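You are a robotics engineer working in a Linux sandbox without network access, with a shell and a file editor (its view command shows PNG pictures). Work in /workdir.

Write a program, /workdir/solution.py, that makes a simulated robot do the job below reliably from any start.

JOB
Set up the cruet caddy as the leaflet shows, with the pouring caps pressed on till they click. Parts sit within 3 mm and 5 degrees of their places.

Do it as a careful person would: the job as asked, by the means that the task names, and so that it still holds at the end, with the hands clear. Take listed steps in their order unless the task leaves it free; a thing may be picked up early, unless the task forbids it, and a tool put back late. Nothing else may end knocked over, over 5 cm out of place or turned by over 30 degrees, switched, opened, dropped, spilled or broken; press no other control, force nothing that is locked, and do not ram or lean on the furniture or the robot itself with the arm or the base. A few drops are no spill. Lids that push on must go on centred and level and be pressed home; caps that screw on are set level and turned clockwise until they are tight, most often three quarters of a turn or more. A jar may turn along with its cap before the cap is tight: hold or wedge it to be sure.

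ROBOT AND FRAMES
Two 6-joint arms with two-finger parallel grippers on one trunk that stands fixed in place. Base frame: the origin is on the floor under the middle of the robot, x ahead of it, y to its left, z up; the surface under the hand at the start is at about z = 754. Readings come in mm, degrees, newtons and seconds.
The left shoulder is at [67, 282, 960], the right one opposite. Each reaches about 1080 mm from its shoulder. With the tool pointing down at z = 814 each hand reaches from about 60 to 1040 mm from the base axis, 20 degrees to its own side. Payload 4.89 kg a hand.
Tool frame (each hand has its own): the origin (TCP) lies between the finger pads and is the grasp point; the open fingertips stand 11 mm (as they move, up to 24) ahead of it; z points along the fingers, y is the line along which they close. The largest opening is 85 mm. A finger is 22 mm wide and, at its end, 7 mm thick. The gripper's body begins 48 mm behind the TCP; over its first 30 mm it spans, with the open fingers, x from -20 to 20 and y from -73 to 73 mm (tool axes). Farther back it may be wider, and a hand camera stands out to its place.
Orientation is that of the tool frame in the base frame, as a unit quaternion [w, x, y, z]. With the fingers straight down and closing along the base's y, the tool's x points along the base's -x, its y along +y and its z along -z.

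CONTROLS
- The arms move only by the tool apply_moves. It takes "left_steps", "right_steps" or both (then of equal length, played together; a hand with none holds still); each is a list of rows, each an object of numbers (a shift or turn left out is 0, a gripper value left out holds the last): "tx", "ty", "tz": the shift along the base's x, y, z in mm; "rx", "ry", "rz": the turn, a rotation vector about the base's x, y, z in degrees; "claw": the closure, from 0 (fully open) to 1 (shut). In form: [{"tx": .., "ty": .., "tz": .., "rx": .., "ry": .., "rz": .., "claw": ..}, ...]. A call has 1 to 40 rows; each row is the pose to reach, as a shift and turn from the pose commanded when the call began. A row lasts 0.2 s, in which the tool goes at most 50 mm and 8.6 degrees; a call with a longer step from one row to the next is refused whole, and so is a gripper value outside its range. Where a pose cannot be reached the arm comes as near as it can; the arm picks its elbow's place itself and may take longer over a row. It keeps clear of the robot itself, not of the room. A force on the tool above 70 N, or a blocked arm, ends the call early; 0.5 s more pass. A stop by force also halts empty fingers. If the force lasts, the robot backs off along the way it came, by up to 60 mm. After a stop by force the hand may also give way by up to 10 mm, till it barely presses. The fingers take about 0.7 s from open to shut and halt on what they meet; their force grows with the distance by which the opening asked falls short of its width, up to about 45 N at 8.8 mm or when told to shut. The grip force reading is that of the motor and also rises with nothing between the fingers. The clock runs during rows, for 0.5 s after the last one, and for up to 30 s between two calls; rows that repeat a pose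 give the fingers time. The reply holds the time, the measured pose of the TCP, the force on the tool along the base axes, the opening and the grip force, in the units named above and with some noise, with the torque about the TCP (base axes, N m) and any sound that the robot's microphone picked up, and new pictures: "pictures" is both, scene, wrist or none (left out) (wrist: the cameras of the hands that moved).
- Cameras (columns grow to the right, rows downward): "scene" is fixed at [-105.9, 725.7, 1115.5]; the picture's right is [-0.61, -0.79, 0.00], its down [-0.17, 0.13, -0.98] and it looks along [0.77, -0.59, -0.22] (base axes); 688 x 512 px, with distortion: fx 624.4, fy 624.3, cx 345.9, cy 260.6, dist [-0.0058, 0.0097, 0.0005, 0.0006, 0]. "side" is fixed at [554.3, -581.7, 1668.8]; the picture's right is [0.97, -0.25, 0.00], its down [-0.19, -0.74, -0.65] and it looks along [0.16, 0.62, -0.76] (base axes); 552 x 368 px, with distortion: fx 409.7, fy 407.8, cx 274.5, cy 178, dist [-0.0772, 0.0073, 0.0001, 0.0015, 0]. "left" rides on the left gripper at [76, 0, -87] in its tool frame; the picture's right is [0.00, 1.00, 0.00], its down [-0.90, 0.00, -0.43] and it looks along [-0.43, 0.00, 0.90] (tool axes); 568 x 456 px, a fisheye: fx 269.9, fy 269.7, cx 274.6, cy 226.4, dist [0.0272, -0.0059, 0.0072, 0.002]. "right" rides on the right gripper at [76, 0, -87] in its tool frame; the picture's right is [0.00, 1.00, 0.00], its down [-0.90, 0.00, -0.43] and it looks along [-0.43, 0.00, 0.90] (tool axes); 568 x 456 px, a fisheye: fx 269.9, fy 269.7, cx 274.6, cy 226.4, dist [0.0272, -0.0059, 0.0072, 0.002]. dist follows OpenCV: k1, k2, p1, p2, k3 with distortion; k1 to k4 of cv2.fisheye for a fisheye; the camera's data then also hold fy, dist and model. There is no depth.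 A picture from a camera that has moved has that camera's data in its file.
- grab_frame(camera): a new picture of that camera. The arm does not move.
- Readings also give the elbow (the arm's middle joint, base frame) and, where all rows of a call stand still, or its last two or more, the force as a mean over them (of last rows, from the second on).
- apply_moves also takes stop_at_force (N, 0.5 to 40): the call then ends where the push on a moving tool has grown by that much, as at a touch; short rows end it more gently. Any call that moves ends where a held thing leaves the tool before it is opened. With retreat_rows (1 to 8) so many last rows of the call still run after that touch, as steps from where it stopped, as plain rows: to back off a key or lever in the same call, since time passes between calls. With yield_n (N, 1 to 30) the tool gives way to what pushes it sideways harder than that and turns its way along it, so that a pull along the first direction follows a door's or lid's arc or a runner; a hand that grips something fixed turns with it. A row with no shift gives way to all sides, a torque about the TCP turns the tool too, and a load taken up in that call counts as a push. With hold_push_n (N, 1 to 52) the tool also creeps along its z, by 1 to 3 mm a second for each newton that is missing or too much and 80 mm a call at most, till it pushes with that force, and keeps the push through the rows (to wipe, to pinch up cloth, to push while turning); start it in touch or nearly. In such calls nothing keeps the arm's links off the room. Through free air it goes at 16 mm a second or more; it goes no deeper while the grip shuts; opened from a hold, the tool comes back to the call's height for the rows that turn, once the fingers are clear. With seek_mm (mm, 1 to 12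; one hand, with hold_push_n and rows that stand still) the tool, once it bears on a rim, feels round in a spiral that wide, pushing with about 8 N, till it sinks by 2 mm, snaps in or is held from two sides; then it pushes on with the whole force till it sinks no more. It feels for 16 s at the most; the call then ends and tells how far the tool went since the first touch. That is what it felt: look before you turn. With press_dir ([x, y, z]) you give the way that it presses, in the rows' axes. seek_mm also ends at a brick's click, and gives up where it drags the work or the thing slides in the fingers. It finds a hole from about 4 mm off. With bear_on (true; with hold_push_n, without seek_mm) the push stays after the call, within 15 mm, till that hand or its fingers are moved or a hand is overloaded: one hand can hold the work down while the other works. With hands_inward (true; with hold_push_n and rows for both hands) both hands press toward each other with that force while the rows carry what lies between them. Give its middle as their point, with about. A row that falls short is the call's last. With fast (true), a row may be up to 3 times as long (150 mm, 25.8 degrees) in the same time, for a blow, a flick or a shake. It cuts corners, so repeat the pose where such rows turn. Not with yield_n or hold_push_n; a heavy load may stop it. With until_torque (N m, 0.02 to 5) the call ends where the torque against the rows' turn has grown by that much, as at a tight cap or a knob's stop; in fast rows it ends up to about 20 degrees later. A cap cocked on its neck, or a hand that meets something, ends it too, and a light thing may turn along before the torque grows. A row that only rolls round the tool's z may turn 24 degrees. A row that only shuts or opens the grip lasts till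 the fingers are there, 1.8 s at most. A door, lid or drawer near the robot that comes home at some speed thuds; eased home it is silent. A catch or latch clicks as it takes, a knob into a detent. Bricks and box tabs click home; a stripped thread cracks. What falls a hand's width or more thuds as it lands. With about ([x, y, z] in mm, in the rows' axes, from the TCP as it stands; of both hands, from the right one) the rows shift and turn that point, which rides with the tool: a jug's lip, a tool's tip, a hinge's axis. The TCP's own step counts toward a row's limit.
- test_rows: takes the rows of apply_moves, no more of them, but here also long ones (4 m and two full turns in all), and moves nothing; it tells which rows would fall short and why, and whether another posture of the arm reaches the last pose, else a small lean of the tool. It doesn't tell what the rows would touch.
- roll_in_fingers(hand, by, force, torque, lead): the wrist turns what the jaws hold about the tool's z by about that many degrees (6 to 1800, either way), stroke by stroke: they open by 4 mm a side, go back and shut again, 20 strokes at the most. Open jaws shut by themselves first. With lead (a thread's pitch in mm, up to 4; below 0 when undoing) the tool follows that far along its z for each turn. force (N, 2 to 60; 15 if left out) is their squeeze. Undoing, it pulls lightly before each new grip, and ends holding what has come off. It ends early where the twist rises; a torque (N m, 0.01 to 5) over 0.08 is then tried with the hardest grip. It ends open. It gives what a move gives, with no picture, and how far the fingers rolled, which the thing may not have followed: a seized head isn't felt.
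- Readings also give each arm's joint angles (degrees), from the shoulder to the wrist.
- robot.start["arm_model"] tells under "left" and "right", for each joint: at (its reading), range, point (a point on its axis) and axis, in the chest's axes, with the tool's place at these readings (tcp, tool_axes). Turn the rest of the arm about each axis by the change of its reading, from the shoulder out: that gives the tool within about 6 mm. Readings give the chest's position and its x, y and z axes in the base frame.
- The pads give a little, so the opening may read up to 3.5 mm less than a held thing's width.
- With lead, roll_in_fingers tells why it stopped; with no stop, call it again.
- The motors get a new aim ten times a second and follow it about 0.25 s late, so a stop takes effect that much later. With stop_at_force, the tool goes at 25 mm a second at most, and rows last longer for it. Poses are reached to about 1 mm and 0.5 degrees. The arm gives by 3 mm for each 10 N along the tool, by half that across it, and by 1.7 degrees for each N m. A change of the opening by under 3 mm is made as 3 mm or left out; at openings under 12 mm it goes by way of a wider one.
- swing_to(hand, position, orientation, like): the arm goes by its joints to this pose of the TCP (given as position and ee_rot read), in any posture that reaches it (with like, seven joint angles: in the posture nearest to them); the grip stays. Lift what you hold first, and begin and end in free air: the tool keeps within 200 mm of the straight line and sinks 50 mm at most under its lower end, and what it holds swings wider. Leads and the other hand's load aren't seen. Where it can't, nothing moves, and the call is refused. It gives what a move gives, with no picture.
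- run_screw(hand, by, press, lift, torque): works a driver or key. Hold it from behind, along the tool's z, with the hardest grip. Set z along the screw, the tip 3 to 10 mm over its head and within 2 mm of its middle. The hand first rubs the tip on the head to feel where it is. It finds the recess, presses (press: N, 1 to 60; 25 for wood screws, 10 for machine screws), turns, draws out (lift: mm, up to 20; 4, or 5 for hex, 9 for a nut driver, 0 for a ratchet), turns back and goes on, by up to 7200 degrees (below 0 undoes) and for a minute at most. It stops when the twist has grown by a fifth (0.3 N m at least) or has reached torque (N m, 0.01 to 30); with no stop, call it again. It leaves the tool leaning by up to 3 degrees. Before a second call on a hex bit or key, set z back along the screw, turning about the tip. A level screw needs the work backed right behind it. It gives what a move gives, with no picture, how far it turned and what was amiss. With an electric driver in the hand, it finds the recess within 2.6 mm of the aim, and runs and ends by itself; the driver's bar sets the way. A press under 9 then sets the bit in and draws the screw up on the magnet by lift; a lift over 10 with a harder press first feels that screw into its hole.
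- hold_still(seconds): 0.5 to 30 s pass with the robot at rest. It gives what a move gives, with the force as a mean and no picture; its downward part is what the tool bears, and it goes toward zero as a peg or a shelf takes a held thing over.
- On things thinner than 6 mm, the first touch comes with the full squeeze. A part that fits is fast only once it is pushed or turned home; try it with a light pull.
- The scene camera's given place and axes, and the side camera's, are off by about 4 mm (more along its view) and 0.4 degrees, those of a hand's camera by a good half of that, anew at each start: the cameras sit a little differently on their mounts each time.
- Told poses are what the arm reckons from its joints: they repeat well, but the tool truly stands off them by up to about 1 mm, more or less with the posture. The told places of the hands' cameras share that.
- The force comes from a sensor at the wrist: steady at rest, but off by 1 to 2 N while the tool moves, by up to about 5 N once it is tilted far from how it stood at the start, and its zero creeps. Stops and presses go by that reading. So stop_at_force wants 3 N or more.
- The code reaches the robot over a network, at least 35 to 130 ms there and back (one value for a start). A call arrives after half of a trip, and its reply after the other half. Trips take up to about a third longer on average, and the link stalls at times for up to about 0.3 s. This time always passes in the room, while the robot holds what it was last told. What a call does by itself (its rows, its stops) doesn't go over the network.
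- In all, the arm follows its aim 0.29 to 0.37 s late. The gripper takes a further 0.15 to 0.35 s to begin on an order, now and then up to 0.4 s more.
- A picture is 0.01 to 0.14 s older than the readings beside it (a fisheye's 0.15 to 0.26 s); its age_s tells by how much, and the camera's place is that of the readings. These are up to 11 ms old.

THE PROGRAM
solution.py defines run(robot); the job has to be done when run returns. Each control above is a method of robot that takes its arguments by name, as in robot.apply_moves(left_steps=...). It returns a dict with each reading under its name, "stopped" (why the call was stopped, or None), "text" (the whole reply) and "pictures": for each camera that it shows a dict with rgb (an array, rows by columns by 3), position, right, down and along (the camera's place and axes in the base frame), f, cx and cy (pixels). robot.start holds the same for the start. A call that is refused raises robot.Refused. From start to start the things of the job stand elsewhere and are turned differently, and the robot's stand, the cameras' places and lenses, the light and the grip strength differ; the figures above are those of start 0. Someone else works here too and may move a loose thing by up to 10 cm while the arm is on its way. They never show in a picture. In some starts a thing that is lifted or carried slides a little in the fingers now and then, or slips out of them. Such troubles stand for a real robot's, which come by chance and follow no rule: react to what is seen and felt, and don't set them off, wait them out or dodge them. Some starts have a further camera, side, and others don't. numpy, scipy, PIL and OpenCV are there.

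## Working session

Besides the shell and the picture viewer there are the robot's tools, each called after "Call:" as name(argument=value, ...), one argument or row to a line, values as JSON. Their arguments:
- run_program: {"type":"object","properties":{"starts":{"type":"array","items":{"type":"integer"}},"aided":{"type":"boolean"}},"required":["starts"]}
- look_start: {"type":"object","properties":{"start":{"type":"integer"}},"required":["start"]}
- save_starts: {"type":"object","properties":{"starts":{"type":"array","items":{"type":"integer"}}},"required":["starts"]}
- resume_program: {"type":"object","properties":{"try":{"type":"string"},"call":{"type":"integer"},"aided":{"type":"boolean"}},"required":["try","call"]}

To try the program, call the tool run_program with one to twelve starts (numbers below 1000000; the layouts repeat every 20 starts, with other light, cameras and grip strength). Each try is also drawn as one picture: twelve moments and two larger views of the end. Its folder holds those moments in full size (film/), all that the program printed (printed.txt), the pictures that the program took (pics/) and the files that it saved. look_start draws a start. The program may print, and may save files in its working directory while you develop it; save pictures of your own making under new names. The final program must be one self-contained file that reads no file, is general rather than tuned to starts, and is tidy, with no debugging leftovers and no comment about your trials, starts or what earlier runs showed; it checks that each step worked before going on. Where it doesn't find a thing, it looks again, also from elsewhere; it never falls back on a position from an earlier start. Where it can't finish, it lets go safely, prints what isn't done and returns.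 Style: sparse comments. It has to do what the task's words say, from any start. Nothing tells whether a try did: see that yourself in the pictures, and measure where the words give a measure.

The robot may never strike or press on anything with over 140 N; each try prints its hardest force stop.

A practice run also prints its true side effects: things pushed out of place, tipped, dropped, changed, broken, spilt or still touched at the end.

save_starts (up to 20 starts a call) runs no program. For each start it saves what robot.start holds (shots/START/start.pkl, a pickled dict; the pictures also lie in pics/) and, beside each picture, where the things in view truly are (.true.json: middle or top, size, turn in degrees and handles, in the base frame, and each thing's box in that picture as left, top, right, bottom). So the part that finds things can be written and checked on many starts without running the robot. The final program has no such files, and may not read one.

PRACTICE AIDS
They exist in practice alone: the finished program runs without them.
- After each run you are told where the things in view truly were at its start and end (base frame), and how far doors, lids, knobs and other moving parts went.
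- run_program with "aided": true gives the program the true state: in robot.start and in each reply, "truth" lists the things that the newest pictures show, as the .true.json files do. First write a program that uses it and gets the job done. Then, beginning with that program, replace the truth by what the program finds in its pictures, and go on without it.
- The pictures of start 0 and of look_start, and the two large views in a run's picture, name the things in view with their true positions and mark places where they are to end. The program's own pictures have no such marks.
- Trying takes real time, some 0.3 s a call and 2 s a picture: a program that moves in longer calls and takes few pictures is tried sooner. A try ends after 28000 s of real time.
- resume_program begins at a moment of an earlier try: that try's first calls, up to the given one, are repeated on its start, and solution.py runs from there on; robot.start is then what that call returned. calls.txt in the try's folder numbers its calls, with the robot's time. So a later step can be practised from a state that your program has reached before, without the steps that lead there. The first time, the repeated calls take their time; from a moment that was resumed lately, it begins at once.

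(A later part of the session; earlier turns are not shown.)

Call:
run_program(
  starts=[183,184,185,186],
  aided=true,
)

```text
start 183: the program ran to its end; ended at 1758 s after 600 calls; force stops 0; side effects: none; picture: runs/030_start183/film.png
truly, at the start (base frame, mm): cruet caddy middle [529.0, 5.0, 766.0], turned -71.0 degrees; long divider middle [539.0, 306.0, 777.0], turned -71.0 degrees; short divider middle [460.0, 279.0, 777.0], turned -71.0 degrees; number sign middle [720.0, 402.0, 821.0], turned -89.0 degrees; soy cruet middle [648.0, -153.0, 793.0], turned -81.0 degrees; vinegar cruet middle [720.0, -187.0, 793.0], turned -174.0 degrees; chilli pot middle [718.0, -399.0, 773.0], turned -49.0 degrees; chilli pot lid middle [840.0, -220.0, 758.0], turned -109.0 degrees; wipes carton middle [809.0, -106.0, 781.0], turned 171.0 degrees; pouring cap middle [636.0, -307.0, 756.0], turned -78.0 degrees; pouring cap middle [783.0, 39.0, 756.0], turned -87.0 degrees; divider rest middle [499.0, 292.0, 754.0], turned -71.0 degrees; sign rest middle [720.0, 402.0, 754.0], turned -89.0 degrees; leaflet middle [994.0, 24.0, 876.0], turned -86.0 degrees
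truly, at the end (base frame, mm): cruet caddy middle [529.0, 5.0, 766.0], turned -71.0 degrees; long divider middle [520.0, 2.0, 777.0], turned -71.0 degrees; short divider middle [515.0, 15.0, 777.0], turned -161.0 degrees; number sign middle [595.0, 29.0, 821.0], turned 109.0 degrees; soy cruet middle [538.0, 59.0, 801.0], turned 124.0 degrees; vinegar cruet middle [471.0, 37.0, 801.0], turned 134.0 degrees; chilli pot middle [500.0, -42.0, 781.0], turned -71.0 degrees; chilli pot lid middle [500.0, -41.0, 819.0], turned -71.0 degrees; wipes carton middle [563.0, -19.0, 789.0], turned 109.0 degrees; pouring cap middle [538.0, 59.0, 854.0], turned 70.0 degrees; pouring cap middle [471.0, 37.0, 854.0], turned -125.0 degrees; divider rest middle [499.0, 292.0, 754.0], turned -71.0 degrees
The caddy is set up.

start 184: the program ran to its end; ended at 1432 s after 531 calls; force stops 0; side effects: none; picture: runs/030_start184/film.png
truly, at the start (base frame, mm): cruet caddy middle [492.0, 70.0, 773.0], turned -117.0 degrees; long divider middle [711.0, 446.0, 784.0], turned -97.0 degrees; short divider middle [627.0, 456.0, 784.0], turned -97.0 degrees; number sign middle [834.0, 295.0, 828.0], turned -127.0 degrees; soy cruet middle [790.0, 175.0, 800.0], turned 91.0 degrees; vinegar cruet middle [792.0, -92.0, 800.0], turned 95.0 degrees; chilli pot middle [860.0, -17.0, 780.0], turned -179.0 degrees; chilli pot lid middle [818.0, -294.0, 764.0], turned 79.0 degrees; wipes carton middle [682.0, -239.0, 787.0], turned 148.0 degrees; pouring cap middle [655.0, 249.0, 763.0], turned 114.0 degrees; pouring cap middle [517.0, -243.0, 763.0], turned 95.0 degrees; divider rest middle [669.0, 451.0, 761.0], turned -97.0 degrees; sign rest middle [834.0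, 295.0, 761.0], turned -127.0 degrees; leaflet middle [1050.0, 199.0, 883.0], turned -84.0 degrees
truly, at the end (base frame, mm): cruet caddy middle [492.0, 70.0, 773.0], turned -117.0 degrees; long divider middle [484.0, 74.0, 784.0], turned -117.0 degrees; short divider middle [490.0, 87.0, 784.0], turned 153.0 degrees; number sign middle [555.0, 38.0, 828.0], turned -117.0 degrees; soy cruet middle [535.0, 102.0, 808.0], turned 132.0 degrees; vinegar cruet middle [476.0, 132.0, 808.0], turned 128.0 degrees; chilli pot middle [438.0, 59.0, 788.0], turned -117.0 degrees; chilli pot lid middle [438.0, 59.0, 825.0], turned 63.0 degrees; wipes carton middle [499.0, 28.0, 795.0], turned 64.0 degrees; pouring cap middle [535.0, 102.0, 861.0], turned 156.0 degrees; pouring cap middle [476.0, 132.0, 861.0], turned -90.0 degrees; divider rest middle [669.0, 451.0, 761.0], turned -97.0 degrees
The caddy is set up.

start 185: the program ran to its end; ended at 1375 s after 408 calls; force stops 0; side effects: none; picture: runs/030_start185/film.png
truly, at the start (base frame, mm): cruet caddy middle [618.0, 66.0, 765.0], turned 85.0 degrees; long divider middle [787.0, 296.0, 776.0], turned -105.0 degrees; short divider middle [706.0, 318.0, 776.0], turned -105.0 degrees; number sign middle [899.0, 246.0, 820.0], turned -99.0 degrees; soy cruet middle [846.0, 123.0, 792.0], turned 28.0 degrees; vinegar cruet middle [791.0, -187.0, 792.0], turned -82.0 degrees; chilli pot middle [844.0, -17.0, 772.0], turned 63.0 degrees; chilli pot lid middle [667.0, -318.0, 757.0], turned -153.0 degrees; wipes carton middle [603.0, -142.0, 780.0], turned -47.0 degrees; pouring cap middle [733.0, -108.0, 755.0], turned -113.0 degrees; pouring cap middle [1069.0, -248.0, 755.0],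 turned 102.0 degrees; divider rest middle [746.0, 307.0, 753.0], turned -105.0 degrees
truly, at the end (base frame, mm): cruet caddy middle [618.0, 65.0, 765.0], turned 84.0 degrees; long divider middle [628.0, 64.0, 776.0], turned 84.0 degrees; short divider middle [626.0, 51.0, 776.0], turned 174.0 degrees; number sign middle [548.0, 72.0, 820.0], turned 85.0 degrees; soy cruet middle [588.0, 20.0, 800.0], turned 91.0 degrees; vinegar cruet middle [657.0, 14.0, 800.0], turned -72.0 degrees; chilli pot middle [844.0, -17.0, 772.0], turned 63.0 degrees; chilli pot lid middle [667.0, -318.0, 757.0], turned -153.0 degrees; wipes carton middle [603.0, -142.0, 780.0], turned -47.0 degrees; pouring cap middle [733.0, -108.0, 755.0], turned -113.0 degrees; pouring cap middle [439.0, -120.0, 755.0], turned 127.0 degrees
Not done: blue cap, red cap, chilli pot, wipes carton, pot lid

start 186: the program ran to its end; ended at 1200 s after 448 calls; force stops 0; side effects: none; picture: runs/030_start186/film.png
truly, at the start (base frame, mm): cruet caddy middle [585.0, 10.0, 768.0], turned -3.0 degrees; long divider middle [639.0, 339.0, 779.0], turned -58.0 degrees; short divider middle [567.0, 295.0, 779.0], turned -58.0 degrees; number sign middle [799.0, 357.0, 823.0], turned -57.0 degrees; soy cruet middle [744.0, -64.0, 795.0], turned -101.0 degrees; vinegar cruet middle [987.0, -213.0, 795.0], turned 158.0 degrees; chilli pot middle [777.0, -316.0, 775.0], turned -64.0 degrees; chilli pot lid middle [635.0, -281.0, 760.0], turned -166.0 degrees; wipes carton middle [623.0, -398.0, 783.0], turned -127.0 degrees; pouring cap middle [842.0, -5.0, 758.0], turned -74.0 degrees; pouring cap middle [777.0, 31.0, 758.0], turned 166.0 degrees; divider rest middle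 [603.0, 317.0, 756.0], turned -58.0 degrees; sign rest middle [799.0, 357.0, 756.0], turned -57.0 degrees; leaflet middle [987.0, 157.0, 878.0], turned -86.0 degrees
truly, at the end (base frame, mm): cruet caddy middle [585.0, 10.0, 768.0], turned -3.0 degrees; long divider middle [584.0, 1.0, 779.0], turned -3.0 degrees; short divider middle [570.0, 1.0, 779.0], turned -93.0 degrees; number sign middle [588.0, 80.0, 823.0], turned -3.0 degrees; soy cruet middle [538.0, 37.0, 803.0], turned -30.0 degrees; vinegar cruet middle [534.0, -31.0, 803.0], turned 170.0 degrees; chilli pot middle [617.0, -35.0, 783.0], turned -3.0 degrees; chilli pot lid middle [616.0, -35.0, 821.0], turned 178.0 degrees; wipes carton middle [620.0, 33.0, 791.0], turned -3.0 degrees; pouring cap middle [538.0, 37.0, 856.0], turned -68.0 degrees; pouring cap middle [534.0, -31.0, 856.0], turned 88.0 degrees; divider rest middle [603.0, 318.0, 756.0], turned -58.0 degrees
The caddy is set up.
```

```bash
cd /workdir && ls && ls runs | tail -20 && cat release.sh build.sh seq.sh
```

```text
an.py
bias.py
build.sh
call.py
data
drops.py
e.py
ed.py
explore_base.py
fall.txt
fin.py
lg.sh
lint.py
m1.py
m2.py
m3.py
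m4.py
m5.py
m6.py
m7.py
mc.txt
meas.py
picks.py
pics
plot.py
potlog.py
release.sh
rp.py
runs
s.py
scores.py
seq.sh
shots
slips.py
solution.py
soy.txt
src
src_v11
src_v16
src_v20
src_v26
st.py
start0
t1.py
t115.py
t2.py
t3.py
t_177.py
t_cad.py
t_cal.py
t_cand.py
t_capin.py
t_col.py
t_col2.py
t_d.py
t_detect.py
t_fall.py
t_fall2.py
t_final.py
t_h.py
t_leaf.py
t_lib.py
t_mc.py
t_mk.py
t_plan.py
t_pot.py
t_rank.py
t_side.py
t_soy.py
t_tip.py
t_tip2.py
t_true.py
t_v.py
t_why.py
t_wide.py
truth.py
v
wide.txt
027_start167
027_start168
027_start169
027_start170
028_start171
028_start172
028_start173
028_start174
028_start175
028_start176
029_start177
029_start178
029_start179
029_start180
029_start181
029_start182
030_start183
030_start184
030_start185
030_start186
cat src/p1_geom.py src/p2_vision.py src/p3_arm.py src/p4_job.py | grep -v '^ *LOG(' > solution.py
python3 -c "import solution" && grep -c LOG solution.py; wc -l solution.py
cat src/p1_geom.py src/p2_vision.py src/p3_arm.py src/p4_job.py "$@" src/debug.py > solution.py; python3 -c "
import solution"
python3 fin.py "$@" | sed -E 's/TROUBLE (the )?//g; s/fell short: stopped in row//g; s/is not where it was/lost/g; s/no hand can take the [a-z ]*/nohand/g; s/\|?[0-9]{2,}\.[0-9][^|[]*/|X/g'
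```

```bash
cd /workdir && sh seq.sh runs/030_* 2>&1 | cut -c1-1500
```

```text
030_start183 0.1|0.5|1.2|1.5|1.6|1.3|0.3|1.1 [600] cpu |X
     lon. sho. num. vin{[130] right arm  6 (right hand):}<0.93 92><0.86 91> vinHR. vin{[183] left arm  6 (left hand): t}<0.92 91><0.89 91> vinR. vin. soy{[243] soy cruet lost}<0.81 90><0.83 90> soyHR. soy![298]<0.80 3><0.76 0> soy. blu![352]<0.94 2><0.89 2> bluR. blu. red![430]<0.86 143><0.89 145> redHR. red. chi. wips. pot.
030_start184 0.6|0.2|0.7|1.1|0.7|0.5|0.8|0.5 [531] cpu |X
     lon. sho. num. vin. soy![160]<0.82 64><0.82 65> soy{[174] right arm fell short: None} soy{[175] right arm fell short: None} soy{[176] right arm fell short: None} soyR. soy. blu![234]<0.91 144><0.86 145> bluHR. blu. red![322]<0.86 147><0.92 147> red shi. redHR. red. chi. wip. pot{[480] pot lid lost}<0.91 1><0.88 1> pot.
030_start185 0.6|0.9|0.5|1.5|0.6|X|X|X[408] cpu |X
     lon. sho. nums. vin. soy![158]<0.82 60><0.80 62> soyR. soy. bluR. blu![244]<0.92 4><0.88 6> blu{[270] blue cap lost}<0.87 3><0.86 4> blu{[298] blue cap lost}<0.94 2><0.92 3> blu{[326] blue cap lost}<0.87 4><0.88 5> blu<0.94 4><0.85 2> blu<0.93 2><0.86 6> bluR.
030_start186 0.7|0.6|0.7|0.8|0.3|0.4|0.4|0.7 [448] cpu |X
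     lons.. sho. num. vinR. vin. soy![177]<0.81 1><0.75 0> soy. blu![232]<0.94 6><0.92 3> blu. red![291]<0.85 4><0.86 5> redR. red. chi. wip. pot.
```

```bash
cd /workdir && cat src/p4_job.py
```

```text
# ---------------------------------------------------------------- the leaflet's parts and their grasps

Part = collections.namedtuple("Part", "shape colour host place mouth play")
Pinch = collections.namedtuple("Pinch", "point across width depth squeeze cost", defaults=[FIRM, 0.0])
Grasp = collections.namedtuple("Grasp", "tool width squeeze cost headroom")
Plan = collections.namedtuple("Plan", "cost arm grasp start goal")
NO_PLAN = Plan(np.inf, None, None, None, None)
X, Y, Z = (1, 0, 0), (0, 1, 0), (0, 0, 1)

# In the leaflet's order. A place is in the host's frame; the mouth is the height over it at which
# the part enters, and the play is the room that it has there.
PARTS = {
    "long divider": Part(LONG_DIVIDER, "wood", "caddy", frame(0, -9.5, FLOOR), 38, 0.9),
    "short divider": Part(SHORT_DIVIDER, "wood", "caddy", frame(-14, -9.5, FLOOR, rz=90), 38, 0.9),
    "number sign": Part(SIGN, "wood", "caddy", frame(0, 70, FLOOR), 38, 0.9),
    "vinegar cruet": Part(CRUET, "white", "caddy", frame(-48, -43.5, FLOOR), 52, 3),
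    "soy cruet": Part(CRUET, "black", "caddy", frame(-48, 24.5, FLOOR), 52, 3),
    "blue cap": Part(CAP, "blue", "vinegar cruet", frame(z=90), 10, 1.3),
    "red cap": Part(CAP, "red", "soy cruet", frame(z=90), 10, 1.3),
    "chilli pot": Part(POT, "green", "caddy", frame(34, -43.5, FLOOR), 52, 3),
    "wipes carton": Part(CARTON, "orange", "caddy", frame(34, 24.5, FLOOR), 52, 3),
    "pot lid": Part(LID, "green", "chilli pot", frame(z=53), 7, 1.1),
}
PLATES = (LONG_DIVIDER, SHORT_DIVIDER, SIGN)
PAD = np.array(list(itertools.product(spaced(-11, 11, 1), [0], spaced(-30, 0, 1))))
SPARE = 15.0  # the cost of the pinches that are meant for things that have fallen over
MAKESHIFT = 300.0  # and of those that only serve to fish a thing out


def spare_pinches(*xs):
    return [Pinch((x, 0, 26), across, width, depth, cost=SPARE)
            for x in xs for across, width, depth in ((Y, 6, 12), (Z, 52, 2.5), (Z, 52, 9))]


PINCHES = {
    LONG_DIVIDER: [Pinch((3, 0, 35), Y, 6, 17), *spare_pinches(-69, -44, 12, 44, 69)],
    SHORT_DIVIDER: [Pinch((18, 0, 35), Y, 6, 17), *spare_pinches(-56, -28, 28, 56)],
    SIGN: [Pinch((0, 0, 120), Y, 8, 21), *(Pinch((34, 0, z), Y, 8, 16, cost=SPARE) for z in (25, 70))],
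    CRUET: [Pinch((0, 0, 60), Y, 49, 6), Pinch((0, 0, 25), Y, 49, 12, cost=SPARE)],
    CAP: [Pinch((0, 0, 10), Y, 34, 7.5), Pinch((0, 0, 8), Y, 34, 11, cost=SPARE),
          Pinch((0, 0, 22), Y, 8, 2, cost=MAKESHIFT), Pinch((0, 0, 8), frame(rx=28)[:3, 1], 37, 6, cost=MAKESHIFT)],
    POT: [Pinch((0, 24.3, 50), Y, 4, 9), Pinch((37.3, 0, 50), X, 4, 9), Pinch((0, 0, 57), X, 78, 3, cost=40),
          Pinch((0, 0, 20), Y, 52, 10, cost=SPARE), Pinch((0, 0, 20), X, 78, 10, cost=40)],
    CARTON: [Pinch((0, 0, 69), X, 80, 6, GENTLE), Pinch((0, 0, 60), Y, 50, 10, GENTLE),
             Pinch((0, 0, 25), X, 80, 6, GENTLE, SPARE), Pinch((0, 0, 25), Y, 50, 6, GENTLE, SPARE)],
    LID: [*(Pinch((0, 0, 22), frame(rz=yaw)[:3, 0], 21, 7) for yaw in range(0, 180, 30)),
          Pinch((0, 0, 9), Y, 52, 8, cost=SPARE), Pinch((0, 0, 9), X, 78, 8, cost=40)],
}


def symmetries(shape):
    step = 15 if shape.round else 360 if shape is LONG_DIVIDER else 180
    return [frame(rz=yaw) for yaw in range(0, 360, step)]


@functools.lru_cache(None)
def grasps(shape):
    """The ways to hold a shape: the tool's pose in its frame, and how far back the fingers are clear of it."""
    found = []
    for pinch, swing, flip in itertools.product(PINCHES[shape], range(0, 360, 15), (1, -1)):
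        across = flip * np.array(pinch.across, float)
        along = frame(0, 0, 0, *(across * swing))[:3, :3] @ (np.array(X) if across[2] else -UP)
        corner = 11 * min(abs(np.sin(np.radians(swing))), abs(np.cos(np.radians(swing))))
        tool = np.eye(4)
        tool[:3] = np.c_[np.cross(across, along), across, along,
                         pinch.point + along * (pinch.depth - corner - fingertip(pinch.width))]
        skin = apply(inv(tool), shape.skin)
        headroom = fingertip(pinch.width) - skin[np.abs(skin[:, 0]) < 25, 2].min() + 12
        grasp = Grasp(tool, pinch.width, pinch.squeeze, pinch.cost, headroom)
        pad = apply(tool, PAD + (0, -50, fingertip(pinch.width)))
        contact = shape.hides(pad, apply(tool, np.array([0, 1e5, 0]))).sum()
        gap = shape.distance(apply(tool, hand_shape(round(loose(grasp))).skin)).min()
        if contact > 90 and gap > 2 or pinch.cost == MAKESHIFT and swing == 0:
            found.append(grasp)
    return found


def grasps_for(thing, mouth, lean):
    """The grasps that can put the thing at its pose with the hand leaning by less than so much."""
    return [grasp for grasp in grasps(thing.shape)
            if angle((thing.pose @ grasp.tool)[:3, 2], -UP) < lean and not (mouth and grasp.cost == MAKESHIFT)]


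def gap_between(giving, taking, twin):
    """How near two hands come to each other while one takes a thing from the other."""
    gap, theirs = 12, twin @ taking.tool
    for ours, widths in ((giving.width, (taking.width, wide(taking))), (loose(giving), (taking.width,))):
        hand = Thing("hand", hand_shape(round(ours)), pose=giving.tool)
        for width, way in itertools.product(widths, (0, 20 * giving.tool[:3, 2], -20 * theirs[:3, 2])):
            gap = clearance(apply(theirs, hand_shape(round(width)).skin) + way, [hand], gap)
            if gap < 3:
                return 0
    return gap


def nearest_twin(shape, goal, pose):
    """Of the poses in which the shape looks as at the goal, the one turned least from this pose."""
    yaw = yaw_of(inv(goal) @ pose)
    step = 360 / len(symmetries(shape))
    return goal @ frame(rz=yaw if shape.round else step * round(yaw / step))


def tipping_arc(length, gap):
    """Where the fingertips go, seen from the foot of a wall, to push a flat plate to it and up on its edge.

    They push a little too far all the way, which keeps the plate on them: first the wall gives, then the arm.
    """
    corners = [frame(length + ahead, 0, 4.5, ry=10) for ahead in range(gap + 20, 0, -4)]
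    for tilt in np.linspace(0, 90, 31):
        sine, cosine, reach = np.sin(np.radians(tilt)), np.cos(np.radians(tilt)), length - 3 * ramp(tilt, 45, 70)
        foot = 4 * sine - 4 - 10 * ramp(tilt, 0, 45)
        corners.append(frame(foot + reach * cosine, 0, 4.5 * cosine + reach * sine, ry=10 - tilt / 9))
    return [corner @ frame(11) for corner in corners]


def is_at(thing, goal, beside, turned):
    goal = nearest_twin(thing.shape, goal, thing.pose)
    off = thing.centre - thing.at(goal).centre
    return norm(off[:2]) < beside and abs(off[2]) < 4 and norm(turn_of(inv(goal) @ thing.pose)) < turned


# ---------------------------------------------------------------- the job

WORK_AREA = ((330, 1150), (-620, 620))
SURVEY = {"left": [(480, 140, -25, 0), (740, 150, -15, 8), (740, 420, -10, 5), (500, 420, 15, 0)],
          "right": [(480, -100, 25, 0), (780, -90, 20, 8), (800, -340, 0, 8), (480, -370, -15, 0)]}
SURVEY_HEIGHT = 335
PARKING = {"left": (400, 500), "right": (400, -500)}
MIDDLE = (550, 0)
ANY_HEIGHT = (20, 20, 20, 0.02, 0.02, 20)
CLOSE_UP = (20, 20, 1, 0.02, 0.02, 20)
SEATED = (5, 5, 0.02, 0.01, 0.01, 5)
ASKEW = (5, 5, 3, 0.5, 0.5, 0.5)
IN_HAND = (0.25,) * 6
SURE, POSSIBLE = 0.55, 0.3
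SURE_OF = {"wood": 0.75, "black": 0.5}  # the caddy's grain can pass for a plate
SPIRAL = np.array(sorted(itertools.product(range(-2, 3), repeat=2), key=lambda step: np.hypot(*step))[:21], float)
MOST_LEAN = 72
SPREAD = 60  # the opening with which two fingertips slide and tip the sign
TRIES = 14


class Job:
    def __init__(self, robot):
        self.arms = [Arm(robot, "right"), Arm(robot, "left")]
        self.table = 754.0  # as the task gives it, until the cameras have measured it
        self.knows_table = False
        self.things = {name: Thing(name, part.shape, part.colour) for name, part in PARTS.items()}
        self.lost = set(PARTS)
        self.just_found = set()
        self.handled = set()
        self.placed = set()
        self.tries = collections.Counter()
        self.misses = []  # widths and poses of the tool with which a grasp has failed

    # -------- what stands where

    def others(self, *names):
        away = {*names, *self.lost, *(arm.held.name for arm in self.arms if arm.held)}
        return [thing for name, thing in self.things.items() if name not in away]

    def goal(self, name):
        return self.things[PARTS[name].host].pose @ PARTS[name].place

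    def seated(self, name, beside=9.0, turned=12.0):
        known = name not in self.lost and self.things[PARTS[name].host].pose is not None
        return known and is_at(self.things[name], self.goal(name), beside, turned)

    def done(self, name):
        # A plate that is down in its slot is held there more closely than it can be measured.
        return name in self.placed and self.seated(name, 4.0 if PARTS[name].shape in PLATES else 2.4, 4.0)

    def riders(self, host):
        return [thing.name for thing in self.others()
                if thing.name in PARTS and PARTS[thing.name].host == host and self.seated(thing.name)]

    def stack(self, name):
        return [name] + [above for rider in self.riders(name) for above in self.stack(rider)]

    def note(self, thing):
        """Keeps a thing's new pose, and moves what it bears along."""
        for rider in map(self.things.get, self.riders(thing.name)):
            self.note(rider.at(thing.pose @ inv(self.things[thing.name].pose) @ rider.pose))
        self.things[thing.name] = thing
        self.lost.discard(thing.name)

    def lose(self, name):
        self.lost.add(name)
        return Trouble(f"the {name} is not where it was")

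    def room(self, points, things, enough=25.0):
        return min(clearance(points, things, enough), points[:, 2].min() - self.table + 6)

    # -------- moving about

    def other(self, arm):
        return self.arms[arm is self.arms[0]]

    def arm_for(self, spot):
        return self.arms[int(spot[1] > 0)]

    def park(self, arm):
        parking = frame(*PARKING[arm.name], self.table + SURVEY_HEIGHT) @ DOWN
        if norm(arm.pose[:3, 3] - parking[:3, 3]) > 30:
            self.travel(arm, parking)

    def sweep(self, arm, tool, opening):
        return np.vstack([arm.body(tool, opening)] + [thing.skin for thing in arm.load(tool)])

    def travel(self, arm, end):
        """Up, across and down, over all that stands on the table."""
        start, things = arm.pose, self.others()
        step, opening = (30, arm.opening) if arm.held else (44, OPEN)
        lowest = [self.sweep(arm, pose, opening)[:, 2].min() - self.table for pose in (start, end)]
        ways = []
        for height in range(135, 340, 25):
            up, over = (arm.within_reach(raised(pose, max(0, height - low))) for pose, low in zip((start, end), lowest))
            across = arm.line(up, over, step)
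            ways.append((min(self.room(self.sweep(arm, pose, opening), things) for pose in across), up, across))
            if ways[-1][0] >= 24:
                break
        _, up, across = max(ways, key=first)
        if norm(across[-1][:3, 3] - end[:3, 3]) > 1:
            across += arm.line(across[-1], end, step)
        if norm(up[:3, 3] - start[:3, 3]) > 1:
            arm.go(up, step)
        arm.follow(across, None if arm.held else OPEN)

    def viewpoint(self, arm, target, yaw, lean, distance):
        """A clear pose from which the hand's camera looks at the target."""
        tool = frame(*target, rz=heading(target - arm.shoulder) + yaw) @ frame(ry=-lean) @ DOWN
        for distance in np.arange(distance, 520, 20):
            pose = arm.within_reach(tool @ frame(0.2 * distance - 76, 0, 87 - 0.98 * distance))
            if self.room(self.sweep(arm, pose, OPEN), self.others()) >= 20:
                break
        return pose

    def look_at(self, arm, target, sides):
        """Pictures of the target from sides given as (yaw, lean, distance)."""
        self.park(self.other(arm))
        views = []
        for side in sides[::1 if arm.posture(arm.pose)[2] < 0 else -1]:
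            self.travel(arm, self.viewpoint(arm, target, *side))
            views.append(arm.look())
        return views

    def survey(self, aside=0):
        views = []
        for arm in self.arms:
            self.park(self.other(arm))
            for x, y, yaw, lean in SURVEY[arm.name]:
                spot = frame(x - 40 * aside, y + 45 * aside * arm.side, self.table + SURVEY_HEIGHT,
                             rz=yaw + 35 * aside * arm.side)
                self.travel(arm, arm.within_reach(spot @ frame(ry=-lean) @ DOWN))
                views.append(arm.look())
        return views

    # -------- finding

    def get_to_know_the_table(self, aside):
        """Finds the caddy, calibrates both cameras on it, and notes what else stands about."""
        for arm in self.arms:
            arm.camera = Camera()
            arm.lift(self.table + SURVEY_HEIGHT - arm.pose[2, 3], 30)
        views = self.survey(aside)
        for arm in self.arms:
            calibrate(arm.camera, views)
        score, caddy = search(Thing("caddy", CADDY, "wood"), frame(z=self.table), views, WORK_AREA, [], ANY_HEIGHT)
        LOG('caddy', score, caddy and caddy.pose)
        if score < SURE:
            raise Trouble("the caddy is nowhere to be seen")
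        self.table = caddy.pose[2, 3]
        self.note(caddy)
        _, leaflet = search(Thing("leaflet", LEAFLET, "white"), raised(LEAFLET_LEAN, self.table), views,
                            WORK_AREA, [caddy], CLOSE_UP)
        if leaflet:
            self.note(leaflet)
            self.note(Thing("easel", EASEL, pose=leaflet.pose @ inv(LEAFLET_LEAN)))
        self.table = np.mean([self.calibrate_on_caddy(arm, views) for arm in self.arms[::-1]])
        for name in sorted(PARTS, key=lambda name: -PARTS[name].shape.radius):
            score, found = self.standing(name, views, WORK_AREA)
            if score >= POSSIBLE:
                self.note_found(found)
        self.just_found.clear()
        self.knows_table = True

    def calibrate_on_caddy(self, arm, views):
        """Returns the height of the table as that arm's camera sees it."""
        caddy = self.things["caddy"]
        close = self.look_at(arm, caddy.centre, [(-80, 0, 270), (0, 30, 310), (80, 0, 270)])
        caddy, = calibrate(arm.camera, views + close, [caddy])
        LOG('calib', arm.name, arm.camera.fix, arm.camera.zoom, caddy.pose, likeness(caddy, close))
        if min(likeness(caddy, [view]) for view in close) < SURE:
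            raise self.lose("caddy")
        self.note(caddy)
        return caddy.pose[2, 3]

    def note_found(self, thing):
        self.note(thing)
        self.just_found.add(thing.name)
        rest = f"rest of the {thing.name}"
        if thing.shape in PLATES and thing.name not in self.handled and not self.seated(thing.name):
            self.note(Thing(rest, rest_shape(thing.shape), "black", thing.pose))
< truncated lines 306-593 >
...      if arm.feel(start[:3, 2], [(grasp.headroom, 5)]):
            if norm((arm.pose - start)[:3, 3]) < grasp.headroom - 6:
                arm.go(start)
                raise self.lose(name)
            arm.go(arm.pose @ frame(z=-1))
        holds, view = arm.pinch(grasp), arm.look()
        LOG('grip', arm.opening, arm.reply[arm.name + '_gripper_force'])
        # The jaws centre the thing and turn it flat; the rest stays as it was seen.
        off = inv(view.tool) @ thing.pose @ grasp.tool
        arm.held = thing.at(frame(off[0, 3], 0, off[2, 3], ry=turn_of(off)[1]) @ inv(grasp.tool))
        load, = arm.load(view.tool)
        LOG('held', likeness(load, [view], self.others()))
        if not holds or likeness(load, [view], self.others()) < 0.2:
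            arm.release()
            raise self.lose(name)
        arm.sighted, arm.source = as_sighted(load, view, self.others()), load.pose
        self.handled.add(name)
        self.placed.discard(name)

    def take(self, name, route, rise):
        self.park(self.other(route[0].arm))
        self.misses.append((route[0].grasp.width, route[0].start @ route[0].grasp.tool))
        upright = angle(route[0].start[:3, 2], UP) < 1
        self.pick(name, route[0], SEATED if self.seated(name) else CLOSE_UP if upright else ASKEW)
        self.misses.clear()
        route[0].arm.lift(rise)
        if len(route) > 1:
            self.pass_over(name, *route)

    def pass_over(self, name, give, take):
        giver = give.arm
        self.travel(giver, give.goal @ inv(giver.held.pose))
        giver.check_load()
        self.note(giver.hand)
        try:
            self.pick(name, take, IN_HAND)
        finally:
            del self.things[giver.hand.name]
        giver.release()
        giver.go(giver.pose @ frame(z=-40))
        self.park(giver)

    def touch_down(self, arm, tool, opening):
        self.park(self.other(arm))
        self.travel(arm, arm.within_reach(tool @ frame(z=-100)))
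        arm.grip(opening)
        arm.go(raised(tool, 12), 15)
        arm.feel(-UP, [(tool[2, 3] - self.table, 1)], 4)

    def drag(self, thing, arm, start, end, opening=0):
        """Slides a thing with the fingertips on top of it."""
        LOG('drag', (end - start)[:2, 3], yaw_of(end @ inv(start)))
        self.touch_down(arm, start, opening)
        poses = arm.line(arm.pose, end @ inv(start) @ arm.pose, 5, 4)
        arm.drive(poses, hold_push_n=6, press_dir=[0, 0, -1], stop_at_force=25)
        self.things[thing.name] = thing.at(end @ inv(start) @ thing.pose)
        arm.go(arm.within_reach(arm.pose @ frame(z=-100)))

    def tip_up(self, arm, poses):
        LOG('== tip')
        self.touch_down(arm, poses[0], SPREAD)
        over = (arm.pose - poses[0])[2, 3] + 1
        LOG('over', over)
        if over < 4:
            self.lost.add("caddy")
            arm.drive([raised(pose, over) for pose in poses])
        arm.lift(40, 5)

    def make_room(self, thing):
        """Gets a thing that no hand can take to its place into the open, or else what stands close by."""
        flat_sign = thing.shape is SIGN and thing.centre[2] < self.table + 7
        tipping = min(self.tippings(thing), key=first, default=None) if flat_sign else None
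        near = [other for other in self.others(thing.name)
                if other.name in PARTS and other.shape not in PLATES and not self.seated(other.name)
                and clearance(thing.skin, [other], 40) < 40]
        for other in () if tipping else (thing, *near):
            plan = self.plan_shift(other)
            if plan.cost < np.inf:
                LOG('== shift', other.name, plan.cost)
                self.take(other.name, [plan], 30)
                return self.put_aside(plan.arm, plan.goal)
        self.lost.add(thing.name)
        if not tipping:
            return self.drag(thing, *self.plan_drag(thing))
        way, arm, sliding, poses = tipping
        return self.tip_up(arm, poses) if way < 20 else self.drag(thing, arm, sliding[0], sliding[-1], SPREAD)

    def follow_slide(self, arm, load, tool, view, slack, least):
        """Looks how far the load has sunk and swung in the jaws, and keeps that if it is at least so much."""
        others = self.others()
        room = self.room(load.skin, others)
        if view.camera is not arm.camera:
            others.append(arm.hand)
        pivot = frame(*apply(tool, (fingertip(arm.opening) - 10) * UP), rz=heading(tool[:3, 1]) - 90)
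        fits = {sunk: fit(load.at(raised(load.pose, -sunk)), [view], others, slack, COARSE[1:], pivot)
                for sunk in range(-3, int(arm.grasp.headroom) - 9, 3)
                if sunk <= 0 or self.room(load.skin - sunk * UP, others, 0) > min(room, 0) - 2}
        scores = {sunk: likeness(seen, [view], others) - 0.05 * bool(sunk) for sunk, seen in fits.items()}
        seen = fits[max(scores, key=scores.get)]
        motion = inv(pivot) @ seen.pose @ inv(load.pose) @ pivot
        along = motion[0, 3] if abs(motion[0, 3]) > 2.5 else 0
        LOG('load', motion, scores[0], max(scores.values()))
        if max(scores.values()) > POSSIBLE and (along or np.hypot(motion[2, 3], 3 * turn_of(motion)[1]) > least):
            if arm.held.shape is not CAP:
                seen = fit(seen, [view], others, (*slack[:4], 1, slack[5]), FINE, pivot)
            motion = inv(pivot) @ seen.pose @ inv(load.pose) @ pivot
            LOG('SLID', motion)
            slide = frame(along, 0, motion[2, 3], ry=turn_of(motion)[1])
            arm.held = arm.held.at(inv(tool) @ pivot @ slide @ inv(pivot) @ load.pose)

    def watch_load(self, arm):
        view = arm.look()
        arm.check_load()
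        if arm.held.shape not in PLATES:
            load = Thing(arm.held.name, arm.sighted, arm.held.colour, view.tool @ arm.held.pose)
            swing = 0.01 if arm.held.shape in (CAP, LID) else 0.3
            self.follow_slide(arm, load, view.tool, view, (0.03, 0.03, 6, 0.01, swing, 0.01), 1.7)
        return view

    def watch_from_aside(self, arm):
        """A plate stands edge on to its own hand's camera, so the other hand looks how it hangs."""
        helper, tool = self.other(arm), arm.pose
        load, = arm.load(tool)
        busy = cKDTree(self.sweep(arm, tool, arm.opening))
        poses = [self.viewpoint(helper, load.centre, -helper.side * yaw, 45, 340) for yaw in range(0, 91, 15)]
        poses = [pose for pose in poses if helper.reaches(pose) and busy.query(helper.body(pose, OPEN))[0].min() > 70]
        LOG('aside', len(poses))
        if poses:
            face_on = [min(0.6, abs(unit(pose[:3, 3] - load.centre) @ tool[:3, 1])) for pose in poses]
            self.travel(helper, poses[np.argmax(face_on)])
            self.follow_slide(arm, load, tool, helper.look(), (4, 0.2, 6, 0.01, 3, 0.01), 3.5)
            self.park(helper)

    def set_down(self, arm, goal, mouth, play):
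        """Lowers the load to the goal, tapping round for the opening where it lands on an edge."""
        deepest, shifts = np.inf, []
        while True:
            height = (arm.pose @ arm.held.pose - goal)[2, 3]
            touched = arm.feel(-UP, [(11, 0.8), (height - 5, 2), (height + 30, 1)], 4)
            height = (arm.pose @ arm.held.pose - goal)[2, 3]
            LOG('lowered', height, (inv(goal) @ arm.pose @ arm.held.pose))
            arm.check_load()
            if height < (min(0.4 * mouth, 9) or 9):
                return touched
            inside = height < min(mouth, RIM - FLOOR) - 19  # it may have slid down in the jaws
            if height < deepest - 5:
                deepest, shifts = height, list(play * np.diff(SPIRAL[:5] if inside else SPIRAL, axis=0))
            if not shifts:
                return inside
            clear = raised(arm.pose, 3)
            arm.follow([clear, clear, moved(clear, goal[:3, :2] @ shifts.pop(0))])

    def let_go(self, arm, goal):
        thing = arm.held.at(goal)
        arm.release()
        self.note(thing)

    def put_aside(self, arm, goal):
        """Stands the load on the table or, if it is a plate, in its rest."""
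        self.travel(arm, raised(goal, 60) @ inv(arm.held.pose))
        self.watch_load(arm)
        if arm.held.shape in PLATES:
            self.watch_from_aside(arm)
        arm.go(raised(goal, 20) @ inv(arm.held.pose), 15)
        self.set_down(arm, goal, 0, 1)
        self.let_go(arm, goal)

    def hover(self, arm, name, height):
        """Carries the load over its place, following the caddy if that was moved; returns the place in the host."""
        part = PARTS[name]
        for _ in range(3):
            cost, goal = self.best_twin(arm, arm.held.at(self.goal(name)), arm.grasp, loose(arm.grasp), height)
            if cost == np.inf:
                break
            place = inv(self.things[part.host].pose) @ goal
            self.park(self.other(arm))
            self.travel(arm, raised(goal, height) @ inv(arm.held.pose))
            view = self.watch_load(arm)
            try:
                self.track_caddy([view])
                return place
            except Trouble:
                self.find("caddy")
        raise Trouble(f"the {name} cannot be brought over its place")

    def put_in(self, arm, name, place, mouth):
        part = PARTS[name]
        for _ in range(2):
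            if part.shape in PLATES:
                self.watch_from_aside(arm)
            goal = self.things[part.host].pose @ place
            arm.go(raised(goal, mouth + 5) @ inv(arm.held.pose), 15)
            view = self.watch_load(arm)
            self.track_caddy([view])
            goal = self.things[part.host].pose @ place
            arm.go(raised(goal, mouth + 4) @ inv(view.tool @ arm.held.pose) @ arm.pose, 15)
            if self.set_down(arm, goal, mouth, part.play):
                if part.shape is LID:
                    # Centred in the caddy, the lid draws the pot along.
                    shift = (self.goal(part.host) - self.things[part.host].pose)[:3, 3] * (1, 1, 0)
                    arm.go(moved(arm.pose, shift + 0.5 * UP))
                    goal = moved(goal, shift)
                return self.let_go(arm, goal)
            arm.lift(40)
        self.lost.add(part.host)
        raise Trouble(f"the {name} does not go in")

    def press(self, arm, name):
        """Presses on the cap with a fingertip each side of its spout; tells whether it clicked home."""
        arm.grip(14)
        if not arm.feel(-UP, [(arm.grasp.headroom - 5, 2)], 5):
            raise self.lose(name)
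        for _ in range(12):
            home = arm.clicked or arm.force[2] > 50
            if home:
                break
            arm.drive([raised(arm.pose, -3)] * 3)
            LOG('press', arm.pose[2, 3] - self.table, arm.force, arm.clicked)
        arm.drive([raised(arm.pose, up) for up in range(4, 50, 4)])
        return home

    def advance(self, name):
        """Brings a part one move nearer to sitting in its place."""
        for missing in ("caddy", name):
            if missing in self.lost:
                self.find(missing)
        if self.done(name):
            return
        if PARTS[name].shape is POT and self.seated(name):
            name = self.stack(name)[-1]
        part, thing, goal = PARTS[name], self.things[name], self.goal(name)
        mouth = 0 if self.seated(name) else part.mouth
        route = next((route for route in self.routes(thing, goal, mouth) if route[0].cost < np.inf), None)
        LOG('==', name, mouth, [(plan.cost, plan.arm.name, plan.grasp.width, angle((plan.start @ plan.grasp.tool)[:3, 2], -UP), angle((plan.goal @ plan.grasp.tool)[:3, 2], -UP)) for plan in route or ()])
        if route:
            self.take(name, route, 30 if mouth else 4)
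            if is_at(thing.at(route[-1].goal), goal, 1, 1):
                self.seat(name, route[-1], mouth)
            else:
                LOG('relay')
                self.put_aside(route[-1].arm, route[-1].goal)
        elif mouth:
            self.make_room(thing)
        else:
            self.placed.add(name)

    def seat(self, name, plan, mouth):
        """Puts the held part in its place and measures it there; with no mouth it is only set straight."""
        part, arm = PARTS[name], plan.arm
        if mouth:
            place = self.hover(arm, name, mouth + 45)
        else:
            place = inv(self.things[part.host].pose) @ nearest_twin(part.shape, self.goal(name), plan.start)
        arm.clicked = False
        self.put_in(arm, name, place, mouth)
        if part.shape is not CAP or self.press(arm, name):
            self.placed.add(name)
        self.inspect(arm, self.stack(name)[-1:])
        self.just_found.clear()
        if (mouth or self.tries[name] < 4) and part.play > 2 and not self.seated(name, 1.6, 2.5):
            self.placed.discard(name)

    def free_the_hands(self):
        """Notes what has slipped out, and puts down what is still held."""
        for arm in self.arms:
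            if arm.held and not arm.holds:
                self.things[arm.held.name], = arm.load(arm.pose)
                self.lost.add(arm.held.name)
                arm.held = None
        for arm in self.arms:
            if arm.held:
                spots = itertools.islice(self.stands(arm.held.name), 0, 40, 4)
                twins = (self.best_twin(arm, arm.held.at(spot), arm.grasp, loose(arm.grasp), 50) for spot in spots)
                self.park(self.other(arm))
                name = arm.held.name
                self.put_aside(arm, next((pose for cost, pose in twins if cost < np.inf), arm.source))
                self.lost.add(name)

    def check_all(self):
        if "caddy" in self.lost:
            self.find("caddy")
        self.inspect(self.arm_for(self.things["caddy"].centre), [name for name in PARTS if not self.riders(name)])

    def work(self):
        checked = False
        while True:
            name = next((name for name in PARTS if not self.done(name)), None)
            self.tries[name] += 1
            if self.tries[name] > TRIES or checked and not name:
                return
            try:
                checked = False
                self.free_the_hands()
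                if not self.knows_table:
                    self.get_to_know_the_table(aside=self.tries[name] % 3 - 1)
                elif name:
                    self.advance(name)
                else:
                    self.check_all()
                    checked = True
            except Trouble as trouble:
                print(f"Trying again: {trouble}")
                LOG('TROUBLE', trouble)

    def withdraw(self):
        for step in [self.free_the_hands] * 3 + [functools.partial(self.park, arm) for arm in self.arms] * 2:
            with contextlib.suppress(Trouble):
                step()


def run(robot):
    job = Job(robot)
    job.work()
    job.withdraw()
    undone = [name for name in PARTS if not job.done(name)]
    print(f"Not done: {', '.join(undone)}" if undone else "The caddy is set up.")
```

```bash
cd /workdir && cat lg.sh; sh lg.sh runs/030_start185 200 420 2>&1 | cut -c1-260 | head -150
```

```text
awk -F'[][]' -v a=$2 -v b=$3 '$2>=a && $2<=b' runs/$1/log.txt | grep -v -E "standing|changed by as much" | cut -c1-140
awk: fatal: cannot open file `runs/runs/030_start185/log.txt' for reading: No such file or directory
```

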